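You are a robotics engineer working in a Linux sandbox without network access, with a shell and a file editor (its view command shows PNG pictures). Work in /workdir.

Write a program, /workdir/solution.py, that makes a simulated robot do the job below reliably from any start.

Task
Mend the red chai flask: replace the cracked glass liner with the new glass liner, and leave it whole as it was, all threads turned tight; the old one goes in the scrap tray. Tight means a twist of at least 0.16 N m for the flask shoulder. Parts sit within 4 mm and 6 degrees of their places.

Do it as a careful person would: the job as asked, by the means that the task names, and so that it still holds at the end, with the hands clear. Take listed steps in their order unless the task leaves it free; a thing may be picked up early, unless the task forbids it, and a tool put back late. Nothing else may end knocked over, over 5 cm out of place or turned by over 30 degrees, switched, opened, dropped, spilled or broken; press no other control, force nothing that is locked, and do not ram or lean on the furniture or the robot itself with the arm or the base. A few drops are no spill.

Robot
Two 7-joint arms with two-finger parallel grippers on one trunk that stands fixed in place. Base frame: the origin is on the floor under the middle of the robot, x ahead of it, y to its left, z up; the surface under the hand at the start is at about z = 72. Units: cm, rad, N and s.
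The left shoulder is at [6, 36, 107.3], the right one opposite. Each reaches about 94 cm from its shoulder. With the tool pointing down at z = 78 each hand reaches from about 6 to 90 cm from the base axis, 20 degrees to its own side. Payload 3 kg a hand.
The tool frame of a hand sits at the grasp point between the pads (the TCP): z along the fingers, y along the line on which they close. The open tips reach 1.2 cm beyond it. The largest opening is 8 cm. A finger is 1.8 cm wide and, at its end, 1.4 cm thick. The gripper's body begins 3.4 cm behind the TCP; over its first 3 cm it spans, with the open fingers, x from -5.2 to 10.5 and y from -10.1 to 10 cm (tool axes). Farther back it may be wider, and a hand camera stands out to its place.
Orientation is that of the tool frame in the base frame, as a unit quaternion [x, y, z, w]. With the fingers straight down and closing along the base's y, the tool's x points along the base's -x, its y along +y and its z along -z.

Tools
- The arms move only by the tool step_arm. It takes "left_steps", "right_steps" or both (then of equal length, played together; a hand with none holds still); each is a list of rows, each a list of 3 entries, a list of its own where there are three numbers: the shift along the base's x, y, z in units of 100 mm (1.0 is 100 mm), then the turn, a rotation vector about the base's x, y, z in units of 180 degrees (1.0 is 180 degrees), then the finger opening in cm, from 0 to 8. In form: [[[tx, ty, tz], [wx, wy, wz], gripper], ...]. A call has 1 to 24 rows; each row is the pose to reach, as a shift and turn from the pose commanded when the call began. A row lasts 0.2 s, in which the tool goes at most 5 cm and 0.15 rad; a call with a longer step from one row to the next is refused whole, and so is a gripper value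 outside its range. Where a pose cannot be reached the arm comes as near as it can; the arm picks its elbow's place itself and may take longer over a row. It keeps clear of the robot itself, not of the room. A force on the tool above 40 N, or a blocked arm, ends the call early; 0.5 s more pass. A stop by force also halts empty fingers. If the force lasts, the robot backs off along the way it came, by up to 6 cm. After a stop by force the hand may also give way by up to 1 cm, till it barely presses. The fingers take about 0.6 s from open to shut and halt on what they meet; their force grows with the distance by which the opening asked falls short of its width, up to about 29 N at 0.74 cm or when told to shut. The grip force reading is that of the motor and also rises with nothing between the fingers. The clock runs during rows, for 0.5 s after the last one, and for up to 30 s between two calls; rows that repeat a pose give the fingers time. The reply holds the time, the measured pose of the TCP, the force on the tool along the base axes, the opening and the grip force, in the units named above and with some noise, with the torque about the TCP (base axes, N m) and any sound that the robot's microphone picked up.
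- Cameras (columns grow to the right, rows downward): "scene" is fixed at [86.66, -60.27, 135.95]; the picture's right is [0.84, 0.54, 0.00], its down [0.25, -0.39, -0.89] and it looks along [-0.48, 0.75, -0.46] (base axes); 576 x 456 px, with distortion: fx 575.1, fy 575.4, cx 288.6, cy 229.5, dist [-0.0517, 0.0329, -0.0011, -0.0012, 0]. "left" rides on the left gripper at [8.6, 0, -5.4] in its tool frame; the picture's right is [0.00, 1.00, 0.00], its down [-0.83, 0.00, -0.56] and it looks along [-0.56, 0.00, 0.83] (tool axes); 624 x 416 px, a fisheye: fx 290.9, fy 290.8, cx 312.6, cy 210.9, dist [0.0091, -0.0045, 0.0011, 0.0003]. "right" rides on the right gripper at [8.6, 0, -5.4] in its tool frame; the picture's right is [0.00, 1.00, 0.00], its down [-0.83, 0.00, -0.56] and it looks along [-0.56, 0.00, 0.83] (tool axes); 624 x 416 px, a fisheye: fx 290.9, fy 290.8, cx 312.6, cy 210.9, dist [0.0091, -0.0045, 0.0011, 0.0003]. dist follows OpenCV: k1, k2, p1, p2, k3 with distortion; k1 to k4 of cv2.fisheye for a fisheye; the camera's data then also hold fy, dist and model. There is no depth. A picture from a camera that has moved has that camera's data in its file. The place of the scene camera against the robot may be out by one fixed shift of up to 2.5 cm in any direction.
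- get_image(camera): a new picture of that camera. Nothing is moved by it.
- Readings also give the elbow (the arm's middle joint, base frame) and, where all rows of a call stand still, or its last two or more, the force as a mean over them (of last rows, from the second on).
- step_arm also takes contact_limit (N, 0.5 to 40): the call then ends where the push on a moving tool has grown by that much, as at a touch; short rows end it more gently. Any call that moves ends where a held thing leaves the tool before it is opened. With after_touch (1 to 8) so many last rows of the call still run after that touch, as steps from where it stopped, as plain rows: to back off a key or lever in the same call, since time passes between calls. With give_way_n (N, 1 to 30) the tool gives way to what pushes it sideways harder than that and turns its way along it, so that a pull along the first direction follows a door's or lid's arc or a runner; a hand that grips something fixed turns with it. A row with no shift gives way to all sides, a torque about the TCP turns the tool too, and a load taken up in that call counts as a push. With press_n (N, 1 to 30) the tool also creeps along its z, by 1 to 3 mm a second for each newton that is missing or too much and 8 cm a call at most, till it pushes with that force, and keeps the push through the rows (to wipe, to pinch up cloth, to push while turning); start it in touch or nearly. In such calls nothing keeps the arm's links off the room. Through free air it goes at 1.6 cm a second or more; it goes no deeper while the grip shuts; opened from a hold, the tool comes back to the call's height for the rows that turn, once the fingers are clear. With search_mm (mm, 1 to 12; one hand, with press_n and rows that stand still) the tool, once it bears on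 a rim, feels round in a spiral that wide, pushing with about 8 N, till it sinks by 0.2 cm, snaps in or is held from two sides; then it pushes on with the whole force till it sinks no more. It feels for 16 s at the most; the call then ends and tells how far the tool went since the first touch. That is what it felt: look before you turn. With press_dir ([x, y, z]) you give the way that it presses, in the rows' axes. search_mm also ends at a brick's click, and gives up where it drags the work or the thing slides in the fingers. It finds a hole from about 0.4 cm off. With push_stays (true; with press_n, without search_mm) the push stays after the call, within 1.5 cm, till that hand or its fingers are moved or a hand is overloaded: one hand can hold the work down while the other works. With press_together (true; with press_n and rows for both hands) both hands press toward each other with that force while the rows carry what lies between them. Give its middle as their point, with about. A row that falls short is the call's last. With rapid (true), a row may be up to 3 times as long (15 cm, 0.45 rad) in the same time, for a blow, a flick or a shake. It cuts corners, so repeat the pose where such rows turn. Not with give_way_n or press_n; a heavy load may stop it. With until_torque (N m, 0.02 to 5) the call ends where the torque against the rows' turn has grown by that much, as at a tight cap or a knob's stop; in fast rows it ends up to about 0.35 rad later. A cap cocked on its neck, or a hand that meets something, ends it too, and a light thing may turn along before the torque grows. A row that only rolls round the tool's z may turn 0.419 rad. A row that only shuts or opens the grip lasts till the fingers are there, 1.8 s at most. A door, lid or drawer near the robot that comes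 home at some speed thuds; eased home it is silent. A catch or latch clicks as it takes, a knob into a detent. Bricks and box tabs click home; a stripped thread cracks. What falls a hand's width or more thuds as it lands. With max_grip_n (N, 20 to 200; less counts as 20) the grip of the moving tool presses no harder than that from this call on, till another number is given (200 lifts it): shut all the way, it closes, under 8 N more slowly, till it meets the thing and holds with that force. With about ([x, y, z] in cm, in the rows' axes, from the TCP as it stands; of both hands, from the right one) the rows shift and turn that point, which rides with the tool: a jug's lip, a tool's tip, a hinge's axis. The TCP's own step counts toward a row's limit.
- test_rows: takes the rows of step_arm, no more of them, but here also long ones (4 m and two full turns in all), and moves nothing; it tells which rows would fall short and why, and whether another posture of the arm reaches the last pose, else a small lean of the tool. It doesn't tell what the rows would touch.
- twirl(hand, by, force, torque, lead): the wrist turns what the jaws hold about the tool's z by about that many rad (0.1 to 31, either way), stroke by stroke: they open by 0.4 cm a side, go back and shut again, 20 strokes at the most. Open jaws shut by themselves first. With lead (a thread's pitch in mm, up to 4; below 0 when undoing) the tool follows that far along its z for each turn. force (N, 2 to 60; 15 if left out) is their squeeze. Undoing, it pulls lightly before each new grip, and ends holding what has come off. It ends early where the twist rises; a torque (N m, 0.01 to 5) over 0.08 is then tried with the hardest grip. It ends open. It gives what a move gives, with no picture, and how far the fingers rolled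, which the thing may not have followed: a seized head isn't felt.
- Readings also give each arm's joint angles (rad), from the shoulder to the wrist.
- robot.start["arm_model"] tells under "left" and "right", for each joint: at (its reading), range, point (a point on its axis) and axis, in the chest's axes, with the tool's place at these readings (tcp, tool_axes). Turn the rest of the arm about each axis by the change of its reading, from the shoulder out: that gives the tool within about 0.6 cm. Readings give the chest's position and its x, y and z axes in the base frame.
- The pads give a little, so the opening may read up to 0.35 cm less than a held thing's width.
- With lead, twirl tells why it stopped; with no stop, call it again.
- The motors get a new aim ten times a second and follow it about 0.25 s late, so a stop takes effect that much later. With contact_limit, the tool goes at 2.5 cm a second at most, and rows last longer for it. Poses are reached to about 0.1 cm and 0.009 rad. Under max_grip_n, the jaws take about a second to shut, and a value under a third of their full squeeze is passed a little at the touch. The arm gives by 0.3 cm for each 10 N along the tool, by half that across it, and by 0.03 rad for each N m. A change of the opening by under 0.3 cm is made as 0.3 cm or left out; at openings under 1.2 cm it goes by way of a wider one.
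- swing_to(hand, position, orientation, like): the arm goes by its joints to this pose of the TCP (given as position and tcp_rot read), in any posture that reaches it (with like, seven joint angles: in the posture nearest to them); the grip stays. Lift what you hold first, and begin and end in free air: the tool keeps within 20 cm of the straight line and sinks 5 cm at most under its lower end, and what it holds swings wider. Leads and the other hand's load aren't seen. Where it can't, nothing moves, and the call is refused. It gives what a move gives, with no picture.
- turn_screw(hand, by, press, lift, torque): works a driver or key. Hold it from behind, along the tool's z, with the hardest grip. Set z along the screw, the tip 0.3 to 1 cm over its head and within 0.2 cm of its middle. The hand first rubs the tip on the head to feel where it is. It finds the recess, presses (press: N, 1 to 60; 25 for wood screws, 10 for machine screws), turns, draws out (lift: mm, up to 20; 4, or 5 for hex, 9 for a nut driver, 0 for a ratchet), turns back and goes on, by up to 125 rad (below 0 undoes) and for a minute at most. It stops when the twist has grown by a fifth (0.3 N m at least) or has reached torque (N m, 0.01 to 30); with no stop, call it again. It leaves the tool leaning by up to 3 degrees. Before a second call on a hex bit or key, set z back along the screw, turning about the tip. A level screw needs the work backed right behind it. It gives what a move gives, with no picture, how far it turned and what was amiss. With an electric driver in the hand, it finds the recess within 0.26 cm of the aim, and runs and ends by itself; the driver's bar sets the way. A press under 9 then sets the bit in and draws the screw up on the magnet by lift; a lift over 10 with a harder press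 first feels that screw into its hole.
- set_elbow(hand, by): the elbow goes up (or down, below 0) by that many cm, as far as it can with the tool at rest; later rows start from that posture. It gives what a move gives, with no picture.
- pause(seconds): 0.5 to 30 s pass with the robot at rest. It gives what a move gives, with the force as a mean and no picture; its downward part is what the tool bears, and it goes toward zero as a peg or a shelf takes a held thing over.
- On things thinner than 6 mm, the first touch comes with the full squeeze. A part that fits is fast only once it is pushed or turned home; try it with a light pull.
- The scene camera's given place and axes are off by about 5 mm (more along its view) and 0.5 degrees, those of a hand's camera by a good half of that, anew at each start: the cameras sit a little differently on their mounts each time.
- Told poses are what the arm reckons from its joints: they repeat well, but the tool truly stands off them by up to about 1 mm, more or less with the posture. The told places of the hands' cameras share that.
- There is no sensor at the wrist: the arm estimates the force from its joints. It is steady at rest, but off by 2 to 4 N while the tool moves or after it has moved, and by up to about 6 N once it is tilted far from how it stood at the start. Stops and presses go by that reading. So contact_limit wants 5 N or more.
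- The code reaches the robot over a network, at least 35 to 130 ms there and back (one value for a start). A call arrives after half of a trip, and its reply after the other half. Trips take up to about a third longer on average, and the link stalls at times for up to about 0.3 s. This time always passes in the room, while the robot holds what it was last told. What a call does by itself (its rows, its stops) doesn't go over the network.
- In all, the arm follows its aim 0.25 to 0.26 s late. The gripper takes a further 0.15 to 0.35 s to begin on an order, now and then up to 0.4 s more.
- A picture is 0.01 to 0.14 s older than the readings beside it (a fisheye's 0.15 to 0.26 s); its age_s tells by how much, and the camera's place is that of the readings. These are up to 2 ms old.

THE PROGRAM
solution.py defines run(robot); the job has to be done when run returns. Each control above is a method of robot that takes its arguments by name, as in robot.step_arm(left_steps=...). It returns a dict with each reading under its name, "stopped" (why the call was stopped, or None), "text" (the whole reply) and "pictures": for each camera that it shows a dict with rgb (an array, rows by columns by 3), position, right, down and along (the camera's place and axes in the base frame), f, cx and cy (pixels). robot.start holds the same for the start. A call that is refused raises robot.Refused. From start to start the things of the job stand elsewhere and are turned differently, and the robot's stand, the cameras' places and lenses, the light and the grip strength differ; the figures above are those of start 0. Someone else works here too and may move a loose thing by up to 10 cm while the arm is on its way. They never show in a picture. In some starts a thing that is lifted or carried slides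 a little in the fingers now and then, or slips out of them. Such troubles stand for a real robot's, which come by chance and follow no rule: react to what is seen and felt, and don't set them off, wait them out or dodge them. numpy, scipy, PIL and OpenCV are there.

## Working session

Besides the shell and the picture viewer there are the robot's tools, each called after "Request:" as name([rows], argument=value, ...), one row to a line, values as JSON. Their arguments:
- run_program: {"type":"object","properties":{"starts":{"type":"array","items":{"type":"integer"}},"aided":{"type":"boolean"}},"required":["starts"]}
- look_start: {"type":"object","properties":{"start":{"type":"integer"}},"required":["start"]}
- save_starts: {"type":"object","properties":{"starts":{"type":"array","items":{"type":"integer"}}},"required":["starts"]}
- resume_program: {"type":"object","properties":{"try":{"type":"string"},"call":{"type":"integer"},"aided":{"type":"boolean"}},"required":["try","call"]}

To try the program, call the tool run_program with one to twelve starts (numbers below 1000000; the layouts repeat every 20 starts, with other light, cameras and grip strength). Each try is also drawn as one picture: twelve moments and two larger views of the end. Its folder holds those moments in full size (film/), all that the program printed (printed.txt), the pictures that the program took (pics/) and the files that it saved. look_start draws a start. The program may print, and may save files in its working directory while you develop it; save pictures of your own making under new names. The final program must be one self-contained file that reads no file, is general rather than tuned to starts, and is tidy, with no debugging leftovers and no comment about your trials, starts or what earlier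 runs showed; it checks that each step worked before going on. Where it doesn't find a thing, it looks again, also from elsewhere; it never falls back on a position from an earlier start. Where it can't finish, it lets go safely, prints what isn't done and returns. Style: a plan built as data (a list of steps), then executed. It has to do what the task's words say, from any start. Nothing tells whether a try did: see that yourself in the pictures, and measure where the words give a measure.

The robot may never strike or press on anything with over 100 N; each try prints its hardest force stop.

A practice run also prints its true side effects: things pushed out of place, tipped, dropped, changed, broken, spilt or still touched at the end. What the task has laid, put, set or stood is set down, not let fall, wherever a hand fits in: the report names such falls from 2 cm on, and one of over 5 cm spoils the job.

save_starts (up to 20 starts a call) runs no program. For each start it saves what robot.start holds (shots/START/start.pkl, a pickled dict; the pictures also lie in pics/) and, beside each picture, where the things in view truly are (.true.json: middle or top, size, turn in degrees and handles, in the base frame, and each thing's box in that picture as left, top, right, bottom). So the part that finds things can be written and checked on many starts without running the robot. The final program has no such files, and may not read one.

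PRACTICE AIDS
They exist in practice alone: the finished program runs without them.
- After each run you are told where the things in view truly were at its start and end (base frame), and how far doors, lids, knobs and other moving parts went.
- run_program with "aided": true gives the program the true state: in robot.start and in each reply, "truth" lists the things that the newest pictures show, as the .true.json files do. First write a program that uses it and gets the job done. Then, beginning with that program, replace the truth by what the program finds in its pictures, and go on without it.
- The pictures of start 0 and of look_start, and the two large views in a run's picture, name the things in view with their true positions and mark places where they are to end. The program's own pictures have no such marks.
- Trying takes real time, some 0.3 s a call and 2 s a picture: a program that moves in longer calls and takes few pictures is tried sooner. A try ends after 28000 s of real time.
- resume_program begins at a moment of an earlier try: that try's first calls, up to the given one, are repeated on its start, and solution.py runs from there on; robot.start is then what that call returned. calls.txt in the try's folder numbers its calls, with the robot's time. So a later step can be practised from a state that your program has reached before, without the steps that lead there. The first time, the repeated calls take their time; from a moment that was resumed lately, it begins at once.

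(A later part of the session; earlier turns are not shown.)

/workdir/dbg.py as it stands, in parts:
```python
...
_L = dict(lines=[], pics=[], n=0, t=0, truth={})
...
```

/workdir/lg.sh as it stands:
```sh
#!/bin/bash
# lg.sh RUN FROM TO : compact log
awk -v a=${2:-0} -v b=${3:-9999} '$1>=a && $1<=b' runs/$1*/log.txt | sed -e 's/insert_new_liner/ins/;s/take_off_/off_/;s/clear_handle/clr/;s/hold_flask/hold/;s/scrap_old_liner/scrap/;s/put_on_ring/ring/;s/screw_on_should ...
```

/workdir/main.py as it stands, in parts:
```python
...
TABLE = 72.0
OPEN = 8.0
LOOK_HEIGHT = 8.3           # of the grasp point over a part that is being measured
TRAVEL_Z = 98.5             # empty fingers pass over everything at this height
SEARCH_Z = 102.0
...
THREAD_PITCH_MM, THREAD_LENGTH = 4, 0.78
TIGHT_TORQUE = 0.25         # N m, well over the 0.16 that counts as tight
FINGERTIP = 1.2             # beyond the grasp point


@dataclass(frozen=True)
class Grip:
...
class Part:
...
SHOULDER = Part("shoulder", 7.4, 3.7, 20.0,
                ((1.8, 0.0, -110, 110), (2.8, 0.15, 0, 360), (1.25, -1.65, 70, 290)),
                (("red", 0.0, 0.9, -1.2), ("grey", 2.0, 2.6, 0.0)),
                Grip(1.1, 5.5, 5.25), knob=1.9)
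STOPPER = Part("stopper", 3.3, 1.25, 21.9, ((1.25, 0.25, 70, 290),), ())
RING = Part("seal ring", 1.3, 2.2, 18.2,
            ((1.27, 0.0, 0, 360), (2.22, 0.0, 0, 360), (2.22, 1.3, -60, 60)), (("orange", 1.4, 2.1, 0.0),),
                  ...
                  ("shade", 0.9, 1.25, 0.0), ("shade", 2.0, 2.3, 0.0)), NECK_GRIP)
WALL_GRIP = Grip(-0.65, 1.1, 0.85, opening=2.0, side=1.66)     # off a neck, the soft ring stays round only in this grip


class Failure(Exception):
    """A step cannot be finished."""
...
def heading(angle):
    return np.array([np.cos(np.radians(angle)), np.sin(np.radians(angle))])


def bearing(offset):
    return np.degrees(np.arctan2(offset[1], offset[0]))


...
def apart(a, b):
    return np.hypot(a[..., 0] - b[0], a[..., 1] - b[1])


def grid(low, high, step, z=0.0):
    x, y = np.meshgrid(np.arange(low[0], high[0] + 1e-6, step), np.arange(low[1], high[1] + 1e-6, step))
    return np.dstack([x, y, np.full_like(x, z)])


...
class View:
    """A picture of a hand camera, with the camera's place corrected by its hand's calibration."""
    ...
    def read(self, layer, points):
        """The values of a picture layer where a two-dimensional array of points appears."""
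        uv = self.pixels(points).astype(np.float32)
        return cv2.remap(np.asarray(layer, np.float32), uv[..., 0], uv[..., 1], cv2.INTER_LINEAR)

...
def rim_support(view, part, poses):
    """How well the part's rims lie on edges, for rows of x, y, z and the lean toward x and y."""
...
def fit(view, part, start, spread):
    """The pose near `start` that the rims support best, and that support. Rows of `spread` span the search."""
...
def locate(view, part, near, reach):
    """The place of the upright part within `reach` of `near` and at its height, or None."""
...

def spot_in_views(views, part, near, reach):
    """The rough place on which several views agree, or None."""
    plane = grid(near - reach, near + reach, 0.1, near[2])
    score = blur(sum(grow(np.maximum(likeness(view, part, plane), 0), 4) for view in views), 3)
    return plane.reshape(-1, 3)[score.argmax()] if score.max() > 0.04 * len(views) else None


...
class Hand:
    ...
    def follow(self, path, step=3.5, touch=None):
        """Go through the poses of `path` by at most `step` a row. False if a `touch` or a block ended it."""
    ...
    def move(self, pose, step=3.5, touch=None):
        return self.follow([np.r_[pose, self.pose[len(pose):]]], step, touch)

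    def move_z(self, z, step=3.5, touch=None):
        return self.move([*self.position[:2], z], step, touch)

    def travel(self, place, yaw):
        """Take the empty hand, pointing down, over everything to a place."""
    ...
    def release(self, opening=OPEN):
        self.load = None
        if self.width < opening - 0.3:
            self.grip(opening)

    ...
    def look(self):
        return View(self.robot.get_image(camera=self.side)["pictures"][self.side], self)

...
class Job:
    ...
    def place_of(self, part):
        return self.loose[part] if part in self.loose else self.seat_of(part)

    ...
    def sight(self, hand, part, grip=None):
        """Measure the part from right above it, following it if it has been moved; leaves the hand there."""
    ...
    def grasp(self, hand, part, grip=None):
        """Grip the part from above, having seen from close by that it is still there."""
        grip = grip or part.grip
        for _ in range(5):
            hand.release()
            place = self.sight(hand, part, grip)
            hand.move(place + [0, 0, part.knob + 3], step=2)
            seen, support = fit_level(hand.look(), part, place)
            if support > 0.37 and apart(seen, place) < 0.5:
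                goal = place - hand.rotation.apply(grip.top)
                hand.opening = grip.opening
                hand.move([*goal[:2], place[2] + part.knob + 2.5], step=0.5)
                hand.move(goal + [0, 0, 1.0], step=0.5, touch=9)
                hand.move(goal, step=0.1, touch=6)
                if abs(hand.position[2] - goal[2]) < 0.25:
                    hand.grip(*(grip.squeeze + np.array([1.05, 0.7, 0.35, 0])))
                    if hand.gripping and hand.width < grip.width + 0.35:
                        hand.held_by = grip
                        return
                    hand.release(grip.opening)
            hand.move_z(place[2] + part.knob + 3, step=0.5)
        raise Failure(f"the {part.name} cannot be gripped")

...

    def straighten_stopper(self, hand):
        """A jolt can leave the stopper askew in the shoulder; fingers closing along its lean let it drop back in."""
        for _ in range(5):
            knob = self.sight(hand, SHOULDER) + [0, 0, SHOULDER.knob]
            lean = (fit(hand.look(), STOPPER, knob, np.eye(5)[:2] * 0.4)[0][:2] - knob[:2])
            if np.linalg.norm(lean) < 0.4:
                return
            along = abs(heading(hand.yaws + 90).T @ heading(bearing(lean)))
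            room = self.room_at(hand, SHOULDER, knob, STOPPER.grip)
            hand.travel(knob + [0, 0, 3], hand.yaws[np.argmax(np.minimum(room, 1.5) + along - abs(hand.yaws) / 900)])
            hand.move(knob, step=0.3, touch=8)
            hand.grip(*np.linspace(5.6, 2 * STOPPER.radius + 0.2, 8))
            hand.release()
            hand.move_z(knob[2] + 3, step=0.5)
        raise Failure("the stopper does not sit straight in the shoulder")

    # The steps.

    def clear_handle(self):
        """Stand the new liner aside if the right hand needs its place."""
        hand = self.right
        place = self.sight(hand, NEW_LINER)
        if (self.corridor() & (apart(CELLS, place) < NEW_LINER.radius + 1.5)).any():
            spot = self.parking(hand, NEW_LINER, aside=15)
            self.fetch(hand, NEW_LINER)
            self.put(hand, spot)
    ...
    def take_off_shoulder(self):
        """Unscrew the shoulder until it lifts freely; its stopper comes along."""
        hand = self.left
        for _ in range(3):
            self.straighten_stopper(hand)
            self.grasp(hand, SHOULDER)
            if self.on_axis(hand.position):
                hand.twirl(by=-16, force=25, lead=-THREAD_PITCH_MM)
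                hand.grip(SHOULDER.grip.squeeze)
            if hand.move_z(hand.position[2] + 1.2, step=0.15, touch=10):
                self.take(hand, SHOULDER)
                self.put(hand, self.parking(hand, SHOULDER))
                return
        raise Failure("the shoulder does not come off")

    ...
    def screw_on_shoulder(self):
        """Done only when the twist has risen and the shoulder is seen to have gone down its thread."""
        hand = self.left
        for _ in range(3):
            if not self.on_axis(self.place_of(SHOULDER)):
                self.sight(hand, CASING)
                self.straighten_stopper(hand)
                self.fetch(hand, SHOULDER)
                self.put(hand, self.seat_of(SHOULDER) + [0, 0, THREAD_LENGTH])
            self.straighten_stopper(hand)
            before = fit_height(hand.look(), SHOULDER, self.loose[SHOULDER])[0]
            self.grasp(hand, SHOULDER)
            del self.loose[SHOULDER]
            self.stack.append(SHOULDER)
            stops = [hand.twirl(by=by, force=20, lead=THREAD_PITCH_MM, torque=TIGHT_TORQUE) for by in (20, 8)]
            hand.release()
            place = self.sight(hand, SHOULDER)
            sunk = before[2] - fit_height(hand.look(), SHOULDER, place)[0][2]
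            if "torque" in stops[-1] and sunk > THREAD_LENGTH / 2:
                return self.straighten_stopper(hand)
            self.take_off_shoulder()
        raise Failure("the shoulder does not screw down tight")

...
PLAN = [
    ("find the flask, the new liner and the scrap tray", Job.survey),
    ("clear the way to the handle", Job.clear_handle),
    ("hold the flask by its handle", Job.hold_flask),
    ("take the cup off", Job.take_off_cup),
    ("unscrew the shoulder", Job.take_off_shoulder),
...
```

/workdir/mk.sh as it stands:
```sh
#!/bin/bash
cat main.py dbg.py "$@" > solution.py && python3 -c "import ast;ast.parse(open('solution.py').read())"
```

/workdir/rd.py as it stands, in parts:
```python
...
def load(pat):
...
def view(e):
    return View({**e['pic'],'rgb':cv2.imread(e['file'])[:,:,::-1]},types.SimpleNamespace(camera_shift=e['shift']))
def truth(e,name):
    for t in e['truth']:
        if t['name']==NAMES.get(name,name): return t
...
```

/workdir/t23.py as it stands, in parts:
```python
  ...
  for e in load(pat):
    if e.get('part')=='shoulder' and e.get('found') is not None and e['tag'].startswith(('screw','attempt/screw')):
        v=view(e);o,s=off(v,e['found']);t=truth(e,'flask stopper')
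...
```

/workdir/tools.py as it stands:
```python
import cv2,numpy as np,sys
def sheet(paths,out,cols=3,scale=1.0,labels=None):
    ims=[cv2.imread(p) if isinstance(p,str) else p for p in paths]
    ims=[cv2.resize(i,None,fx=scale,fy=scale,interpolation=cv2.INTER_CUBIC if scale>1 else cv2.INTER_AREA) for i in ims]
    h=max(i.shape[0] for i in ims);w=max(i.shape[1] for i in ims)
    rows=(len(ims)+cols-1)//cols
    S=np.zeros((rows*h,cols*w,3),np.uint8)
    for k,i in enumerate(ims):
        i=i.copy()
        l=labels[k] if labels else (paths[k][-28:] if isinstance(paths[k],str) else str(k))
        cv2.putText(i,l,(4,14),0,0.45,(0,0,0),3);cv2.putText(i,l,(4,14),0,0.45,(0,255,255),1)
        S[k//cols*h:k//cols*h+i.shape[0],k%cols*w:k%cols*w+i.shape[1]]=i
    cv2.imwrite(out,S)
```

```bash
cd /workdir && cat > t28.py <<'EOF'
from rd import *
from tools import sheet
import json,sys
ST=Part("stopper",3.3,1.16,21.9,((1.16,0.2,60,300),(1.16,2.0,-85,85)),())
def fit_stopper(view, top):
    leans = grid((-0.8,-0.8),(0.8,0.8),0.04,1.0).reshape(-1,3)
    axes = leans/np.linalg.norm(leans,axis=1,keepdims=True)
    tops = top + 2.65*axes + np.outer(1.25*apart(axes,(0,0))-0.75,[0,0,1])
    poses=np.column_stack([tops,leans[:,:2]])
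    sc=rim_support(view,ST,poses)
    return fit(view,ST,poses[sc.argmax()],np.diag([.08,.08,.04,.04,.04])),poses[sc.argmax()],sc.max()
data=[]
for pat in ('034','041','044'):
  for e in load(pat):
    if e.get('part')=='shoulder' and e.get('found') is not None:
        t=truth(e,'flask stopper');sh=truth(e,'shoulder')
        if t: data.append((e['run'],e['n'],view(e),e['found'],t['tilt'],np.array(t['centre'])-sh['centre'],e['file']))
for n in (358,366,375,383,392):
    f=f'runs/043_start84/pics/{n}_left'
    v=View({**json.load(open(f+'.json')),'rgb':cv2.imread(f+'.png')[:,:,::-1]},types.SimpleNamespace(camera_shift=np.array([-.15,-.03,0])))
    data.append(('84',n,v,locate(v,SHOULDER,np.array([71,16.5,79.4]),6),30,np.array([-.4,-.1,0]),f+'.png'))
R=[];ims=[]
for run,n,v,p,t,o,f in data:
    (q,s),q0,s0=fit_stopper(v,p)
    a=np.degrees(np.arctan(np.hypot(*q[3:])));a0=np.degrees(np.arctan(np.hypot(*q0[3:])))
    if t: 
        print(run,n,'true',t,np.round(o[:2],1),round(bearing(o)),'| coarse %.0f dir %.0f sup %.2f | fine %.0f dir %.0f sup %.2f'%(a0,bearing(q0[3:]),s0,a,bearing(q[3:]),s),np.round(q[:3]-p,2))
    else: R.append((a0,a,s))
R=np.array(R);print(len(R),R.mean(0),R.max(0),R.min(0),np.sort(R[:,1])[-8:])
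EOF
python3 t28.py
```

```text
034_start65 365 true 7 [ 0.  -0.1] -90 | coarse 5 dir -153 sup 0.83 | fine 7 dir -132 sup 0.94 [-0.15 -0.18  1.91]
034_start65 366 true 7 [ 0.  -0.1] -90 | coarse 5 dir -153 sup 0.84 | fine 5 dir -169 sup 0.92 [-0.12 -0.11  1.9 ]
034_start65 368 true 7 [ 0.  -0.1] -90 | coarse 3 dir -135 sup 0.87 | fine 2 dir -131 sup 0.95 [ 0.02 -0.12  1.8 ]
041_start65 341 true 7 [-0.1  0. ] 180 | coarse 7 dir -162 sup 0.85 | fine 6 dir -159 sup 0.92 [-0.15 -0.08  1.85]
041_start65 343 true 7 [0. 0.] 0 | coarse 5 dir -153 sup 0.80 | fine 11 dir 178 sup 0.92 [-0.47 -0.05  2.14]
041_start65 345 true 7 [0. 0.] 0 | coarse 5 dir -153 sup 0.83 | fine 8 dir 169 sup 0.92 [-0.3  -0.03  2.02]
044_start84 315 true 30 [-0.4 -0.1] -166 | coarse 30 dir -168 sup 0.85 | fine 25 dir -178 sup 0.94 [-1.24 -0.26  2.04]
044_start84 323 true 31 [-0.3 -0.2] -146 | coarse 29 dir -144 sup 0.86 | fine 27 dir -145 sup 0.88 [-1.03 -0.83  2.03]
044_start84 331 true 27 [-0.1 -0.4] -104 | coarse 28 dir -103 sup 0.92 | fine 24 dir -105 sup 1.00 [-0.33 -1.24  2.05]
84 358 true 30 [-0.4 -0.1] -166 | coarse 28 dir -167 sup 0.82 | fine 25 dir 180 sup 0.91 [-1.23 -0.26  2.02]
84 366 true 30 [-0.4 -0.1] -166 | coarse 26 dir -156 sup 0.85 | fine 24 dir -164 sup 0.90 [-1.07 -0.49  2.05]
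84 375 true 30 [-0.4 -0.1] -166 | coarse 26 dir -156 sup 0.89 | fine 24 dir -162 sup 0.94 [-1.06 -0.51  2.03]
84 383 true 30 [-0.4 -0.1] -166 | coarse 26 dir -156 sup 0.85 | fine 23 dir -166 sup 0.91 [-1.05 -0.45  2.07]
84 392 true 30 [-0.4 -0.1] -166 | coarse 26 dir -156 sup 0.88 | fine 24 dir -163 sup 0.93 [-1.07 -0.5   2.03]
94 [2.923688   4.42478069 0.98335329] [39.86946007 43.9148771   1.16549482] [5.39758028e-14 4.42157960e-01 6.66015353e-01] [ 6.33480747  6.51645739  7.25110038  7.94333278  8.06292833 11.12157365
 11.65958522 43.9148771 ]
```

```bash
cd /workdir && cat > t29.py <<'EOF'
from rd import *
import json,sys
ST=Part("stopper",3.3,1.16,21.9,((1.16,0.2,60,300),(1.16,2.0,-85,85)),())
leans = grid((-0.8,-0.8),(0.8,0.8),0.04,1.0).reshape(-1,3)
axes = leans/np.linalg.norm(leans,axis=1,keepdims=True)
ang=np.degrees(np.arccos(axes[:,2]))
R=[]
for pat in ('033','034','040','041','042','044'):
  for e in load(pat):
    if e.get('part')=='shoulder' and e.get('found') is not None and e['tag'].endswith('sight') and apart(np.array(e['pos']),e['found'])<1.1:
        t=truth(e,'flask stopper');v=view(e)
        tops = e['found'] + 2.65*axes + np.outer(1.25*apart(axes,(0,0))-0.75,[0,0,1])
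        sc=rim_support(v,ST,np.column_stack([tops,leans[:,:2]]))
        r=(ang[sc.argmax()],sc[ang<12].max(),sc[ang>=12].max())
        if r[0]>6 or r[1]<r[2]+0.15 or t and t['tilt']: print(e['run'],e['n'],t and t['tilt'],np.round(r,2))
        else: R.append(r)
R=np.array(R);print(len(R),R.mean(0),R.min(0),R.max(0))
EOF
python3 t29.py
```

```text
034_start63 141 0 [7.21 0.85 0.6 ]
034_start63 310 0 [6.45 0.86 0.71]
034_start63 344 0 [6.84 0.88 0.55]
034_start64 316 0 [6.84 0.88 0.58]
034_start65 365 7 [5.11 0.83 0.58]
034_start65 366 7 [5.11 0.84 0.56]
034_start65 368 7 [3.24 0.87 0.53]
040_start74 124 None [6.84 0.97 0.57]
040_start75 304 None [9.09 0.85 0.54]
040_start75 305 None [9.09 0.84 0.53]
040_start75 307 None [9.09 0.82 0.52]
040_start81 326 None [7.21 0.9  0.58]
041_start65 341 7 [7.21 0.85 0.56]
041_start65 343 7 [5.11 0.8  0.54]
041_start65 345 7 [5.11 0.83 0.53]
044_start84 315 30 [29.8   0.24  0.85]
044_start84 323 31 [28.55  0.23  0.86]
044_start84 331 27 [28.09  0.25  0.92]
044_start84 343 0 [7.21 0.95 0.76]
180 [2.48719977 0.89540274 0.52552639] [0.         0.70983884 0.43471892] [5.1110897  1.08355191 0.61868612]
```

```bash
cd /workdir && cp tmp/main_043.py main.py && python3 - <<'EOF'
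s=open('main.py').read()
def rep(a,b,n=1):
    global s
    assert s.count(a)==n,(a,s.count(a))
    s=s.replace(a,b)
rep('''FINGERTIP = 1.2             # beyond the grasp point
''','''FINGERTIP = 1.2             # beyond the grasp point
ASKEW = 14.0                # a stopper that leans more than this is wedged in the shoulder
''')
rep('''RING = Part("seal ring"''','''STOPPER = Part("stopper", 3.3, 1.6, 21.9, ((1.16, 0.2, 60, 300), (1.16, 2.0, -85, 85)), (), Grip(0.0, 2.3, 2.05, 5.0))
RING = Part("seal ring"''')
rep('''WALL_GRIP = Grip(-0.65, 1.1, 0.85, opening=2.0, side=1.66)     # off a neck, the soft ring stays round only in this grip
''','''WALL_GRIP = Grip(-0.65, 1.1, 0.85, opening=2.0, side=1.66)     # off a neck, the soft ring stays round only in this grip
HIGH_GRIP = Grip(0.4, 5.5, 5.25)                               # on the shoulder, keeps the palm off a wedged stopper
''')
rep('''def spot_in_views(''','''def find_stopper(view, shoulder):
    """The stopper's top, its lean and the direction of that lean; it rides up in its seat as it leans."""
    slopes = grid((-0.8, -0.8), (0.8, 0.8), 0.04, 1.0).reshape(-1, 3)
    axes = slopes / np.linalg.norm(slopes, axis=1, keepdims=True)
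    tops = shoulder + 2.65 * axes + np.outer(1.25 * apart(axes, (0, 0)) - 0.75, [0, 0, 1])
    best = rim_support(view, STOPPER, np.column_stack([tops, slopes[:, :2]])).argmax()
    return tops[best], np.degrees(np.arccos(axes[best, 2])), bearing(axes[best])


def spot_in_views(''')
rep('''            place = self.sight(hand, part, grip)
            hand.move(place + [0, 0, part.knob + 3], step=2)
''','''            place = self.sight(hand, part, grip)
            if part is SHOULDER and find_stopper(hand.look(), place)[1] > ASKEW:
                grip = HIGH_GRIP
            hand.move(place + [0, 0, part.knob + 3], step=2)
''')
rep('''    # The steps.
''','''    def straighten_stopper(self, hand):
        """If a jolt has wedged the stopper, take its knob from both sides of the lean and turn it upright."""
        grip = STOPPER.grip
        for _ in range(5):
            seat = self.sight(hand, SHOULDER) + [0, 0, SHOULDER.knob]
            top, lean, toward = find_stopper(hand.look(), self.place_of(SHOULDER))
            if lean < ASKEW:
                return
            yaw = (toward + 135) % 180 - 135
            tilt = lean / 2 * heading(toward) @ heading(yaw)
            hand.travel(top + [0, 0, LOOK_HEIGHT], yaw)
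            hand.opening = grip.opening
            hand.move([*top + [0, 0, 2.5], yaw, 90 - tilt], step=1.0)
            if hand.move(top, step=0.2, touch=8):
                hand.grip(*grip.squeeze + CLOSING)
                hand.follow([[*place + [0, 0, lift], yaw, pitch] for place, lift, pitch in
                             ((top, 0.6, 90 - tilt), (seat, 0.7, 90 + tilt), (seat, 0.2, 90 + tilt))], step=0.12)
            hand.release()
            hand.move_z(seat[2] + 4, step=0.5)
        raise Failure("the stopper does not sit straight in the shoulder")

    # The steps.
''')
rep('''hand.grip(*(grip.squeeze + np.array([1.05, 0.7, 0.35, 0])))''','''hand.grip(*grip.squeeze + CLOSING)''')
rep('''OPEN = 8.0
''','''OPEN = 8.0
CLOSING = np.array([1.05, 0.7, 0.35, 0])    # the fingers close by these steps, so as not to strike the part
''')
rep('''            self.sight(hand, SHOULDER)
            before =''','''            self.straighten_stopper(hand)
            before =''')
rep('''            if "torque" in stops[-1] and sunk > THREAD_LENGTH / 2:
                return
''','''            if "torque" in stops[-1] and sunk > THREAD_LENGTH / 2:
                self.straighten_stopper(hand)
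                return
''')
open('main.py','w').write(s)
EOF
echo "_RESUME=('/workdir/runs/043_start84', 308)" > x.py; ./mk.sh x.py
```

```text
(no output)
```

Request:
resume_program(try="043_start84", call=308, aided=true)

```text
start 84: the program ran to its end; ended at 802 s after 111 calls; force stops 0; side effects: none; picture: runs/045_start84/film.png
truly, at the start (base frame, cm): new glass liner middle [50.5, -22.6, 80.6], turned -39.0 degrees; flask shoulder middle [49.5, 3.0, 88.3], turned -90.0 degrees; red flask cup middle [49.5, 3.0, 91.8], turned -90.0 degrees; scrap top [56.2, 21.9, 72.4], turned -90.0 degrees; scrap tray middle [56.2, 21.9, 73.7], turned -90.0 degrees; flask casing middle [49.5, 1.0, 79.0], turned -90.0 degrees
truly, at the end (base frame, cm): flask shoulder middle [49.8, 3.0, 88.3], turned -83.0 degrees; red flask cup middle [49.8, 3.0, 91.8], turned -88.0 degrees; cracked glass liner middle [56.5, 22.1, 81.0], turned -89.0 degrees; scrap top [56.2, 21.9, 72.4], turned -90.0 degrees; scrap tray middle [56.2, 21.9, 73.7], turned -90.0 degrees; kitchen scale tare button middle [63.9, -26.0, 73.9], slid to -0.0 (shut 0.0, open 0.2); groundnut bowl middle [67.5, -40.0, 75.4], turned 180.0 degrees; milk jug middle [66.5, -56.5, 77.0], turned -80.0 degrees
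truly, parts that move: kitchen scale tare button slides from 0 (shut) to 2 (open) mm: -0 at the start, -0 to -0 on the way, -0 at the end
The flask is mended.
```

```bash
cd /workdir && ./lg.sh 045_start84 308 400 140 | sed 's/attempt\///;s/straighten_stopper/str/' | grep -E 'str |stopper|L7|twirl|grasp l' | head -50
```

```text
317 575.4 screw/fetch/grasp l [70.26 16.34 84.29] w 8.0 0.0 F [0 -1 0] 
319 576.6 screw/fetch/grasp l [70.16 16.25 83.85] w 8.0 0.0 F [0 -0 0] 
320 578.9 screw/fetch/grasp l [70.22 16.39 79.96] w 8.0 0.0 F [1 -0 -1] L9 
321 581.7 screw/fetch/grasp l [70.17 16.30 79.03] w 8.0 0.1 F [0 -0 0] L6 
322 583.6 screw/fetch/grasp l [70.16 16.31 79.04] w 5.43 18.8 F [0 -0 0] 
334 599.4 T flask stopper [69.8, 16.1, 80.1] -> [49.6, 2.7, 100.4] yaw -74.0 tilt 30
337 610.6 screw/put/lower l [49.33 2.98 92.48] w 5.43 18.5 F [0 -0 2] L7 STOP r18 touch
341 615.9 T flask stopper [49.6, 2.7, 100.4] -> [49.6, 2.7, 93.5] yaw -76.0 tilt 27
344 619.1 screw/str l [50.15 2.13 103.24] w 8.0 0.1 F [1 -1 0] 
345 621.1 screw/str l [50.00 2.10 97.44] w 4.99 0.2 F [0 -1 -0] 
346 624.4 screw/str l [50.06 2.12 95.00] w 4.99 0.1 F [1 -1 0] L8 
347 626.6 screw/str l [50.08 2.12 95.01] w 2.23 18.5 F [1 -0 1] 
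348 631.1 screw/str l [49.36 3.05 94.87] w 2.23 18.6 F [2 -0 2] 
349 632.9 screw/str l [49.36 3.05 94.86] w 7.98 0.0 F [2 -0 2] 
350 635.2 screw/str l [49.40 3.05 98.71] w 7.98 0.1 F [1 -2 -1] 
352 637.8 T flask stopper [49.6, 2.7, 93.5] -> [49.3, 3.0, 93.1] yaw -76.0 tilt 0
357 640.0 screw/grasp l [49.27 2.99 97.74] w 7.98 0.2 F [1 -1 -1] 
359 641.3 screw/grasp l [49.36 3.11 97.13] w 7.98 0.0 F [1 -1 -1] 
360 643.9 screw/grasp l [49.32 3.04 92.68] w 7.98 0.2 F [1 -2 1] L9 
361 646.8 screw/grasp l [49.29 3.05 91.69] w 7.98 0.0 F [1 -1 0] L6 
362 649.0 screw/grasp l [49.28 3.01 91.70] w 5.43 18.5 F [1 -1 -0] 
363 699.3 screw l twirl [49.55 3.04 91.02] w 6.9 0.1 F [0 0 -2] {'by': 20, 'force': 20, 'lead': 4, 'torque': 0.25} STOP the twist at
364 711.9 screw l twirl [49.66 3.02 91.05] w 6.69 0.1 F [1 0 -1] {'by': 8, 'force': 20, 'lead': 4, 'torque': 0.25} STOP the twist at
368 719.0 T flask stopper [49.3, 3.0, 93.1] -> [49.7, 3.0, 92.3] yaw -80.0 tilt 0
376 725.6 cup/fetch/grasp l [39.97 17.03 80.89] w 8.0 0.1 F [-0 -1 -1] 
378 726.7 cup/fetch/grasp l [39.96 16.96 80.36] w 8.0 0.1 F [-0 -1 -1] 
379 729.1 cup/fetch/grasp l [39.97 17.00 76.52] w 8.0 0.0 F [0 -2 0] L9 
380 732.1 cup/fetch/grasp l [39.96 16.98 75.43] w 8.0 0.0 F [1 -1 -0] L6 
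381 734.1 cup/fetch/grasp l [39.96 16.99 75.52] w 6.21 18.5 F [1 -1 -1] 
395 761.8 cup/put/lower l [49.76 2.98 92.46] w 6.21 18.5 F [1 -2 1] L7 STOP r16 touch
```

```bash
cd /workdir && sed -n '350,356p' runs/045_start84/calls.txt; cat > x.py <<'EOF'
_RESUME=('/workdir/runs/043_start84', 308, 'own')
def _tilt(hand):
    hand.look(); return [t['tilt'] for t in _L['now'] if t['name']=='flask stopper']
def wedge_test(job):
    hand=job.left; job.loose[SHOULDER]=np.array([49.3,3.0,92.78])
    for toward in (0,50,90,135,180,220,270,320):
        sh=job.sight(hand,SHOULDER); seat=sh+[0,0,1.9]
        yaw=(toward+135)%180-135; tilt=15*heading(toward)@heading(yaw)
        top=sh+[*1.3*heading(toward),2.2]
        hand.travel(seat+[0,0,8],yaw); hand.opening=5
        hand.move([*seat+[0,0,2.5],yaw,90+tilt]); hand.move(seat,step=0.2,touch=8); hand.grip(*2.05+CLOSING)
        hand.follow([[*seat+[0,0,.7],yaw,90+tilt],[*top+[0,0,.6],yaw,90-tilt],[*top,yaw,90-tilt]],step=0.12)
        hand.release(); hand.move_z(seat[2]+4,step=0.5)
        p=job.sight(hand,SHOULDER); a=_tilt(hand); est=find_stopper(hand.look(),p)[1:]; n=_L['n']
        job.straighten_stopper(hand)
        print(toward,'wedged',a,np.round(est),'after',_tilt(hand),'calls',_L['n']-n-1,np.round(job.place_of(SHOULDER),2))
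PLAN[:]=[('wedge',wedge_test)]
EOF
./mk.sh x.py
```

```text
350 635.2 s step_arm
351 637.8 s step_arm
352 637.8 s get_image
353 638.1 s get_image
354 638.2 s get_image
355 638.4 s get_image
356 638.8 s get_image
```

Request:
resume_program(try="045_start84", call=353, aided=true)

```text
start 84: the program ran to its end; ended at 987 s after 200 calls; force stops 0; side effects: cf casing is still touched; picture: runs/046_start84/film.png
truly, at the start (base frame, cm): new glass liner middle [50.5, -22.6, 80.6], turned -39.0 degrees; flask shoulder middle [49.5, 3.0, 88.3], turned -90.0 degrees; red flask cup middle [49.5, 3.0, 91.8], turned -90.0 degrees; scrap top [56.2, 21.9, 72.4], turned -90.0 degrees; scrap tray middle [56.2, 21.9, 73.7], turned -90.0 degrees; flask casing middle [49.5, 1.0, 79.0], turned -90.0 degrees
truly, at the end (base frame, cm): flask stopper middle [49.2, 3.0, 93.1], turned -78.0 degrees; flask shoulder middle [49.3, 3.0, 89.1], turned -76.0 degrees; red flask cup middle [40.0, 17.0, 74.9], turned -105.0 degrees; cracked glass liner middle [56.5, 22.1, 81.0], turned -89.0 degrees; scrap top [56.2, 21.9, 72.4], turned -90.0 degrees; flask casing middle [49.4, 1.0, 79.0], turned -86.0 degrees; ladle middle [76.0, 5.0, 76.4], turned 180.0 degrees; serving spoon middle [76.0, -5.0, 73.1], turned 180.0 degrees; kitchen scale tare button middle [63.9, -26.0, 73.9], slid to -0.0 (shut 0.0, open 0.2); scrap tray middle [56.2, 21.9, 73.7], turned -90.0 degrees; kitchen scale middle [72.5, -20.5, 72.9], turned -90.0 degrees; groundnut bowl middle [67.5, -40.0, 75.4], turned 180.0 degrees; pestle middle [87.5, -22.0, 73.9], turned -85.0 degrees
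truly, parts that move: kitchen scale tare button slides from 0 (shut) to 2 (open) mm: -0 at the start, -0 to -0 on the way, -0 at the end
0 wedged [33] [27.  0.] after [0] calls 12 [49.25  3.1  92.78]
50 wedged [30] [27. 45.] after [0] calls 12 [49.31  3.08 92.78]
90 wedged [31] [28. 77.] after [0] calls 12 [49.34  3.15 92.78]
135 wedged [30] [ 31. 143.] after [0] calls 12 [49.31  3.08 92.78]
180 wedged [28] [  25. -165.] after [0] calls 12 [49.32  3.13 92.78]
220 wedged [30] [  30. -141.] after [0] calls 12 [49.24  3.07 92.78]
270 wedged [28] [ 25. -70.] after [0] calls 12 [49.24  3.12 92.78]
320 wedged [27] [ 28. -48.] after [0] calls 12 [49.26  3.08 92.78]
The flask is mended.
```

```bash
cd /workdir && awk 'length>120{print FILENAME": "FNR": "length": "$0}' main.py; sed -n 12,32p main.py; cp main.py solution.py && cp main.py tmp/main_047.py && python3 -c "import solution; print(len(solution.PLAN))"
```

```text
from scipy.spatial.transform import Rotation

TABLE = 72.0
OPEN = 8.0
CLOSING = np.array([1.05, 0.7, 0.35, 0])    # the fingers close by these steps, so as not to strike the part
LOOK_HEIGHT = 8.3           # of the grasp point over a part that is being measured
TRAVEL_Z = 98.5             # empty fingers pass over everything at this height
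SEARCH_Z = 102.0
TRAY_SIZE = np.array([20.0, 11.0])
TRAY_RIM, TRAY_FLOOR = 3.5, 0.4
HANDLE_REACH, HANDLE_HEIGHT, HANDLE_WIDTH = 6.8, 7.3, 1.15
HOLD_PITCH = 10.0
THREAD_PITCH_MM, THREAD_LENGTH = 4, 0.78
TIGHT_TORQUE = 0.25         # N m, well over the 0.16 that counts as tight
FINGERTIP = 1.2             # beyond the grasp point
ASKEW = 14.0                # a stopper that leans more than this is wedged in the shoulder


@dataclass(frozen=True)
class Grip:
    depth: float            # of the grasp point under the part's top rim
15
```

Request:
run_program(starts=[85,86,87,88,89,90,91,92,93,94,95,96])

```text
start 85: the program ran to its end; ended at 810 s after 407 calls; force stops 0; side effects: none; picture: runs/047_start85/film.png
truly, at the start (base frame, cm): new glass liner middle [35.1, -12.4, 80.6], turned -49.0 degrees; flask shoulder middle [44.5, 3.0, 88.3], turned -90.0 degrees; red flask cup middle [44.5, 3.0, 91.8], turned -90.0 degrees; scrap top [38.7, 16.1, 72.4], turned -85.0 degrees; flask casing middle [44.5, 1.0, 79.0], turned -90.0 degrees; scrap tray middle [38.7, 16.1, 73.7], turned -85.0 degrees; ladle middle [71.0, 5.0, 76.4], turned 180.0 degrees; kitchen scale tare button middle [58.9, -26.0, 73.9], slid to -0.0 (shut 0.0, open 0.2)
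truly, at the end (base frame, cm): flask shoulder middle [43.9, 2.6, 88.3], turned -85.0 degrees; red flask cup middle [43.9, 2.6, 91.8], turned -86.0 degrees; cracked glass liner middle [39.4, 15.9, 81.0], turned -90.0 degrees; scrap top [38.7, 16.1, 72.4], turned -85.0 degrees; groundnut bowl middle [62.5, -40.0, 75.4], turned 180.0 degrees; kitchen scale tare button middle [58.9, -26.0, 73.9], slid to -0.0 (shut 0.0, open 0.2); scrap tray middle [38.7, 16.1, 73.7], turned -85.0 degrees; milk jug middle [61.5, -56.5, 77.0], turned -80.0 degrees; kitchen scale middle [67.5, -20.5, 72.9], turned -90.0 degrees
truly, parts that move: kitchen scale tare button slides from 0 (shut) to 2 (open) mm: -0 at the start, -0 to -0 on the way, -0 at the end
The flask is mended.

start 86: the program ran to its end; ended at 777 s after 412 calls; force stops 0; side effects: none; picture: runs/047_start86/film.png
truly, at the start (base frame, cm): new glass liner middle [43.2, -14.4, 80.6], turned -116.0 degrees; flask shoulder middle [44.5, 3.0, 88.3], turned -90.0 degrees; red flask cup middle [44.5, 3.0, 91.8], turned -90.0 degrees; scrap top [39.8, 18.1, 72.4], turned -71.0 degrees; scrap tray middle [39.8, 18.1, 73.7], turned -71.0 degrees; flask casing middle [44.5, 1.0, 79.0], turned -90.0 degrees; kitchen scale tare button middle [58.9, -26.0, 73.9], slid to -0.0 (shut 0.0, open 0.2); groundnut bowl middle [62.5, -40.0, 75.4], turned 180.0 degrees; ladle middle [71.0, 5.0, 76.4], turned 180.0 degrees; kitchen scale middle [67.5, -20.5, 72.9], turned -90.0 degrees
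truly, at the end (base frame, cm): flask shoulder middle [44.6, 2.9, 88.3], turned -105.0 degrees; red flask cup middle [44.6, 2.9, 91.8], turned -87.0 degrees; cracked glass liner middle [40.4, 18.1, 81.0], turned -89.0 degrees; scrap top [39.8, 18.1, 72.4], turned -71.0 degrees; groundnut bowl middle [62.5, -40.0, 75.4], turned 180.0 degrees; kitchen scale tare button middle [58.9, -26.0, 73.9], slid to -0.0 (shut 0.0, open 0.2); scrap tray middle [39.8, 18.1, 73.7], turned -71.0 degrees; milk jug middle [61.5, -56.5, 77.0], turned -80.0 degrees; kitchen scale middle [67.5, -20.5, 72.9], turned -90.0 degrees
truly, parts that move: kitchen scale tare button slides from 0 (shut) to 2 (open) mm: -0 at the start, -0 to -0 on the way, -0 at the end
The flask is mended.

start 87: the program ran to its end; ended at 724 s after 371 calls; force stops 0; side effects: none; picture: runs/047_start87/film.png
truly, at the start (base frame, cm): new glass liner middle [59.8, -22.0, 80.6], turned -155.0 degrees; flask shoulder middle [59.5, 3.0, 88.3], turned -90.0 degrees; red flask cup middle [59.5, 3.0, 91.8], turned -90.0 degrees; scrap top [65.0, 17.6, 72.4], turned -96.0 degrees; scrap tray middle [65.0, 17.6, 73.7], turned -96.0 degrees; flask casing middle [59.5, 1.0, 79.0], turned -90.0 degrees
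truly, at the end (base frame, cm): flask shoulder middle [59.7, 2.9, 88.3], turned -46.0 degrees; red flask cup middle [59.7, 2.9, 91.8], turned -87.0 degrees; cracked glass liner middle [65.7, 17.8, 81.0], turned -90.0 degrees; scrap top [65.0, 17.6, 72.4], turned -96.0 degrees; scrap tray middle [65.0, 17.6, 73.7], turned -96.0 degrees
truly, parts that move: kitchen scale tare button slides from 0 (shut) to 2 (open) mm: -0 at the start, -0 to -0 on the way, -0 at the end
The flask is mended.

start 88: the program ran to its end; ended at 776 s after 388 calls; force stops 0; side effects: none; picture: runs/047_start88/film.png
truly, at the start (base frame, cm): new glass liner middle [47.1, -8.9, 80.6], turned -67.0 degrees; flask shoulder middle [54.5, 8.0, 88.3], turned -90.0 degrees; red flask cup middle [54.5, 8.0, 91.8], turned -90.0 degrees; scrap top [49.9, 23.5, 72.4], turned -105.0 degrees; kitchen scale tare button middle [68.9, -21.0, 73.9], slid to -0.0 (shut 0.0, open 0.2); scrap tray middle [49.9, 23.5, 73.7], turned -105.0 degrees; groundnut bowl middle [72.5, -35.0, 75.4], turned 180.0 degrees; flask casing middle [54.5, 6.0, 79.0], turned -90.0 degrees; kitchen scale middle [77.5, -15.5, 72.9], turned -90.0 degrees; serving spoon middle [81.0, 0.0, 73.1], turned 180.0 degrees
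truly, at the end (base frame, cm): flask shoulder middle [54.7, 7.9, 88.3], turned -91.0 degrees; red flask cup middle [54.7, 7.9, 91.8], turned -90.0 degrees; cracked glass liner middle [50.0, 23.3, 81.0], turned -88.0 degrees; scrap top [49.9, 23.5, 72.4], turned -105.0 degrees; scrap tray middle [49.9, 23.5, 73.7], turned -105.0 degrees; flask casing middle [54.7, 5.9, 79.0], turned -91.0 degrees; groundnut bowl middle [72.5, -35.0, 75.4], turned 180.0 degrees; milk jug middle [71.5, -51.5, 77.0], turned -80.0 degrees; kitchen scale tare button middle [68.9, -21.0, 73.9], slid to -0.0 (shut 0.0, open 0.2)
truly, parts that move: kitchen scale tare button slides from 0 (shut) to 2 (open) mm: -0 at the start, -0 to -0 on the way, -0 at the end
The flask is mended.

start 89: the program ran to its end; ended at 757 s after 388 calls; force stops 0; side effects: none; picture: runs/047_start89/film.png
truly, at the start (base frame, cm): new glass liner middle [58.2, -10.8, 80.6], turned -161.0 degrees; flask shoulder middle [59.5, 3.0, 88.3], turned -90.0 degrees; red flask cup middle [59.5, 3.0, 91.8], turned -90.0 degrees; scrap top [53.9, 20.4, 72.4], turned -86.0 degrees; kitchen scale tare button middle [73.9, -26.0, 73.9], slid to -0.0 (shut 0.0, open 0.2); flask casing middle [59.5, 1.0, 79.0], turned -90.0 degrees; kitchen scale middle [82.5, -20.5, 72.9], turned -90.0 degrees; serving spoon middle [86.0, -5.0, 73.1], turned 180.0 degrees; groundnut bowl middle [77.5, -40.0, 75.4], turned 180.0 degrees; ladle middle [86.0, 5.0, 76.4], turned 180.0 degrees; scrap tray middle [53.9, 20.4, 73.7], turned -86.0 degrees
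truly, at the end (base frame, cm): flask shoulder middle [59.4, 3.0, 88.3], turned -61.0 degrees; red flask cup middle [59.4, 3.0, 91.8], turned -105.0 degrees; cracked glass liner middle [54.0, 20.3, 81.0], turned -88.0 degrees; scrap top [53.9, 20.4, 72.4], turned -86.0 degrees; scrap tray middle [53.9, 20.4, 73.7], turned -86.0 degrees
truly, parts that move: kitchen scale tare button slides from 0 (shut) to 2 (open) mm: -0 at the start, -0 to -0 on the way, -0 at the end; left table drawer slides from 0 (shut) to 320 (open) mm: 0 at the start, 0 to 0 on the way, 0 at the end
The flask is mended.

start 90: the program ran to its end; ended at 791 s after 415 calls; force stops 0; side effects: none; picture: runs/047_start90/film.png
truly, at the start (base frame, cm): new glass liner middle [36.7, -15.9, 80.6], turned 157.0 degrees; flask shoulder middle [44.5, 3.0, 88.3], turned -90.0 degrees; red flask cup middle [44.5, 3.0, 91.8], turned -90.0 degrees; scrap top [41.0, 16.9, 72.4], turned -72.0 degrees; flask casing middle [44.5, 1.0, 79.0], turned -90.0 degrees
truly, at the end (base frame, cm): flask shoulder middle [44.5, 2.9, 88.3], turned -89.0 degrees; red flask cup middle [44.5, 2.9, 91.8], turned -89.0 degrees; cracked glass liner middle [41.6, 17.1, 81.0], turned -90.0 degrees; scrap top [41.0, 16.9, 72.4], turned -72.0 degrees; groundnut bowl middle [62.5, -40.0, 75.4], turned 180.0 degrees; kitchen scale tare button middle [58.9, -26.0, 73.9], slid to -0.0 (shut 0.0, open 0.2); scrap tray middle [41.0, 16.9, 73.7], turned -72.0 degrees; milk jug middle [61.5, -56.5, 77.0], turned -80.0 degrees; kitchen scale middle [67.5, -20.5, 72.9], turned -90.0 degrees
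truly, parts that move: kitchen scale tare button slides from 0 (shut) to 2 (open) mm: -0 at the start, -0 to -0 on the way, -0 at the end
The flask is mended.

start 91: the program ran to its end; ended at 345 s after 137 calls; force stops 0; side effects: none; picture: runs/047_start91/film.png
truly, at the start (base frame, cm): new glass liner middle [41.1, -21.7, 80.6], turned 116.0 degrees; flask shoulder middle [49.5, 3.0, 88.3], turned -90.0 degrees; red flask cup middle [49.5, 3.0, 91.8], turned -90.0 degrees; scrap top [47.5, 16.0, 72.4], turned -90.0 degrees; scrap tray middle [47.5, 16.0, 73.7], turned -90.0 degrees; flask casing middle [49.5, 1.0, 79.0], turned -90.0 degrees; ladle middle [76.0, 5.0, 76.4], turned 180.0 degrees; kitchen scale tare button middle [63.9, -26.0, 73.9], slid to -0.0 (shut 0.0, open 0.2); groundnut bowl middle [67.5, -40.0, 75.4], turned 180.0 degrees
truly, at the end (base frame, cm): new glass liner middle [47.4, -44.6, 80.6], turned 116.0 degrees; flask stopper middle [45.9, 1.7, 93.1], turned 19.0 degrees; flask shoulder middle [45.8, 1.6, 89.1], turned 10.0 degrees; red flask cup middle [68.6, 17.0, 74.9], turned 166.0 degrees; scrap top [47.5, 16.0, 72.4], turned -90.0 degrees; scrap tray middle [47.5, 16.0, 73.7], turned -90.0 degrees; groundnut bowl middle [67.5, -40.0, 75.4], turned 180.0 degrees; kitchen scale tare button middle [63.9, -26.0, 73.9], slid to -0.0 (shut 0.0, open 0.2); milk jug middle [66.5, -56.5, 77.0], turned -80.0 degrees
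truly, parts that move: kitchen scale tare button slides from 0 (shut) to 2 (open) mm: -0 at the start, -0 to -0 on the way, -0 at the end
Trying again, as the shoulder is no longer in the fingers.
Stopped, as the shoulder has fallen and does not stand upright anywhere near. Not done: unscrew the shoulder; take the seal ring off; put the cracked liner in the scrap tray; let go of the handle; put the new liner in; hold the flask again; put the seal ring back; screw the shoulder on tight; push the cup on; let go of the flask; check the work and take the hands away.

start 92: the program ran to its end; ended at 791 s after 392 calls; force stops 0; side effects: none; picture: runs/047_start92/film.png
truly, at the start (base frame, cm): new glass liner middle [43.4, -11.1, 80.6], turned -52.0 degrees; flask shoulder middle [54.5, 8.0, 88.3], turned -90.0 degrees; red flask cup middle [54.5, 8.0, 91.8], turned -90.0 degrees; scrap top [54.1, 23.5, 72.4], turned -81.0 degrees; flask casing middle [54.5, 6.0, 79.0], turned -90.0 degrees; kitchen scale tare button middle [68.9, -21.0, 73.9], slid to -0.0 (shut 0.0, open 0.2)
truly, at the end (base frame, cm): flask shoulder middle [54.8, 7.9, 88.3], turned -91.0 degrees; red flask cup middle [54.8, 7.9, 91.8], turned -86.0 degrees; cracked glass liner middle [54.6, 23.3, 81.0], turned -89.0 degrees; scrap top [54.1, 23.5, 72.4], turned -81.0 degrees; scrap tray middle [54.1, 23.5, 73.7], turned -81.0 degrees; flask casing middle [54.8, 5.9, 79.0], turned -88.0 degrees; groundnut bowl middle [72.5, -35.0, 75.4], turned 180.0 degrees; milk jug middle [71.5, -51.5, 77.0], turned -80.0 degrees; kitchen scale tare button middle [68.9, -21.0, 73.9], slid to -0.0 (shut 0.0, open 0.2)
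truly, parts that move: kitchen scale tare button slides from 0 (shut) to 2 (open) mm: -0 at the start, -0 to -0 on the way, -0 at the end; left table drawer slides from 0 (shut) to 320 (open) mm: 0 at the start, 0 to 0 on the way, 0 at the end
The flask is mended.

start 93: the program ran to its end; ended at 763 s after 387 calls; force stops 0; side effects: none; picture: runs/047_start93/film.png
truly, at the start (base frame, cm): new glass liner middle [39.1, -7.3, 80.6], turned 124.0 degrees; flask shoulder middle [49.5, 3.0, 88.3], turned -90.0 degrees; red flask cup middle [49.5, 3.0, 91.8], turned -90.0 degrees; scrap top [44.3, 18.0, 72.4], turned -86.0 degrees; kitchen scale tare button middle [63.9, -26.0, 73.9], slid to -0.0 (shut 0.0, open 0.2); kitchen scale middle [72.5, -20.5, 72.9], turned -90.0 degrees; flask casing middle [49.5, 1.0, 79.0], turned -90.0 degrees; serving spoon middle [76.0, -5.0, 73.1], turned 180.0 degrees; scrap tray middle [44.3, 18.0, 73.7], turned -86.0 degrees; ladle middle [76.0, 5.0, 76.4], turned 180.0 degrees; groundnut bowl middle [67.5, -40.0, 75.4], turned 180.0 degrees
truly, at the end (base frame, cm): flask shoulder middle [49.4, 3.0, 88.3], turned -89.0 degrees; red flask cup middle [49.4, 3.0, 91.8], turned -87.0 degrees; cracked glass liner middle [44.8, 17.9, 81.0], turned -89.0 degrees; scrap top [44.3, 18.0, 72.4], turned -86.0 degrees; scrap tray middle [44.3, 18.0, 73.7], turned -86.0 degrees; kitchen scale tare button middle [63.9, -26.0, 73.9], slid to -0.0 (shut 0.0, open 0.2); groundnut bowl middle [67.5, -40.0, 75.4], turned 180.0 degrees; milk jug middle [66.5, -56.5, 77.0], turned -80.0 degrees
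truly, parts that move: kitchen scale tare button slides from 0 (shut) to 2 (open) mm: -0 at the start, -0 to -0 on the way, -0 at the end
The flask is mended.

start 94: the program ran to its end; ended at 758 s after 379 calls; force stops 0; side effects: none; picture: runs/047_start94/film.png
truly, at the start (base frame, cm): new glass liner middle [59.2, -19.6, 80.6], turned -51.0 degrees; flask shoulder middle [54.5, 3.0, 88.3], turned -90.0 degrees; red flask cup middle [54.5, 3.0, 91.8], turned -90.0 degrees; scrap top [56.5, 19.3, 72.4], turned -80.0 degrees; kitchen scale tare button middle [68.9, -26.0, 73.9], slid to -0.0 (shut 0.0, open 0.2); scrap tray middle [56.5, 19.3, 73.7], turned -80.0 degrees; flask casing middle [54.5, 1.0, 79.0], turned -90.0 degrees; groundnut bowl middle [72.5, -40.0, 75.4], turned 180.0 degrees
truly, at the end (base frame, cm): flask shoulder middle [54.3, 2.9, 88.3], turned -89.0 degrees; red flask cup middle [54.3, 2.9, 91.8], turned -92.0 degrees; cracked glass liner middle [56.9, 19.3, 81.0], turned -90.0 degrees; scrap top [56.5, 19.3, 72.4], turned -80.0 degrees; scrap tray middle [56.5, 19.3, 73.7], turned -80.0 degrees; kitchen scale tare button middle [68.9, -26.0, 73.9], slid to -0.0 (shut 0.0, open 0.2); groundnut bowl middle [72.5, -40.0, 75.4], turned 180.0 degrees
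truly, parts that move: kitchen scale tare button slides from 0 (shut) to 2 (open) mm: -0 at the start, -0 to -0 on the way, -0 at the end; left table drawer slides from 0 (shut) to 320 (open) mm: 0 at the start, 0 to 0 on the way, 0 at the end
The flask is mended.

start 95: the program ran to its end; ended at 729 s after 375 calls; force stops 0; side effects: none; picture: runs/047_start95/film.png
truly, at the start (base frame, cm): new glass liner middle [42.3, 9.3, 80.6], turned 93.0 degrees; flask shoulder middle [54.5, 13.0, 88.3], turned -90.0 degrees; red flask cup middle [54.5, 13.0, 91.8], turned -90.0 degrees; scrap top [49.4, 27.7, 72.4], turned -76.0 degrees; scrap tray middle [49.4, 27.7, 73.7], turned -76.0 degrees
truly, at the end (base frame, cm): flask shoulder middle [54.5, 13.0, 88.3], turned -90.0 degrees; red flask cup middle [54.5, 13.0, 91.8], turned -86.0 degrees; cracked glass liner middle [49.7, 27.8, 81.0], turned -91.0 degrees; scrap top [49.4, 27.7, 72.4], turned -76.0 degrees; scrap tray middle [49.4, 27.7, 73.7], turned -76.0 degrees; flask casing middle [54.6, 11.0, 79.0], turned -88.0 degrees; milk jug middle [71.5, -46.5, 77.0], turned -80.0 degrees; groundnut bowl middle [72.5, -30.0, 75.4], turned 180.0 degrees
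truly, parts that move: kitchen scale tare button slides from 0 (shut) to 2 (open) mm: -0 at the start, -0 to -0 on the way, -0 at the end
The flask is mended.

start 96: the program ran to its end; ended at 784 s after 414 calls; force stops 1, the hardest at 40 N; side effects: none; picture: runs/047_start96/film.png
truly, at the start (base frame, cm): new glass liner middle [44.0, -21.8, 80.6], turned -77.0 degrees; flask shoulder middle [44.5, 3.0, 88.3], turned -90.0 degrees; red flask cup middle [44.5, 3.0, 91.8], turned -90.0 degrees; scrap top [46.6, 18.8, 72.4], turned -95.0 degrees; kitchen scale tare button middle [58.9, -26.0, 73.9], slid to -0.0 (shut 0.0, open 0.2); groundnut bowl middle [62.5, -40.0, 75.4], turned 180.0 degrees; kitchen scale middle [67.5, -20.5, 72.9], turned -90.0 degrees; mortar middle [77.5, -42.5, 76.5], turned 180.0 degrees
truly, at the end (base frame, cm): flask shoulder middle [44.6, 2.9, 88.3], turned -92.0 degrees; red flask cup middle [44.6, 2.9, 91.8], turned -89.0 degrees; cracked glass liner middle [46.8, 18.6, 81.0], turned -89.0 degrees; groundnut bowl middle [62.5, -40.0, 75.4], turned 180.0 degrees; kitchen scale tare button middle [58.9, -26.0, 73.9], slid to -0.0 (shut 0.0, open 0.2); scrap tray middle [46.6, 18.8, 73.7], turned -95.0 degrees; milk jug middle [61.5, -56.5, 77.0], turned -80.0 degrees; kitchen scale middle [67.5, -20.5, 72.9], turned -90.0 degrees
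truly, parts that move: kitchen scale tare button slides from 0 (shut) to 2 (open) mm: -0 at the start, -0 to -0 on the way, -0 at the end
Trying again, as the cup slipped out of the fingers.
The flask is mended.
```

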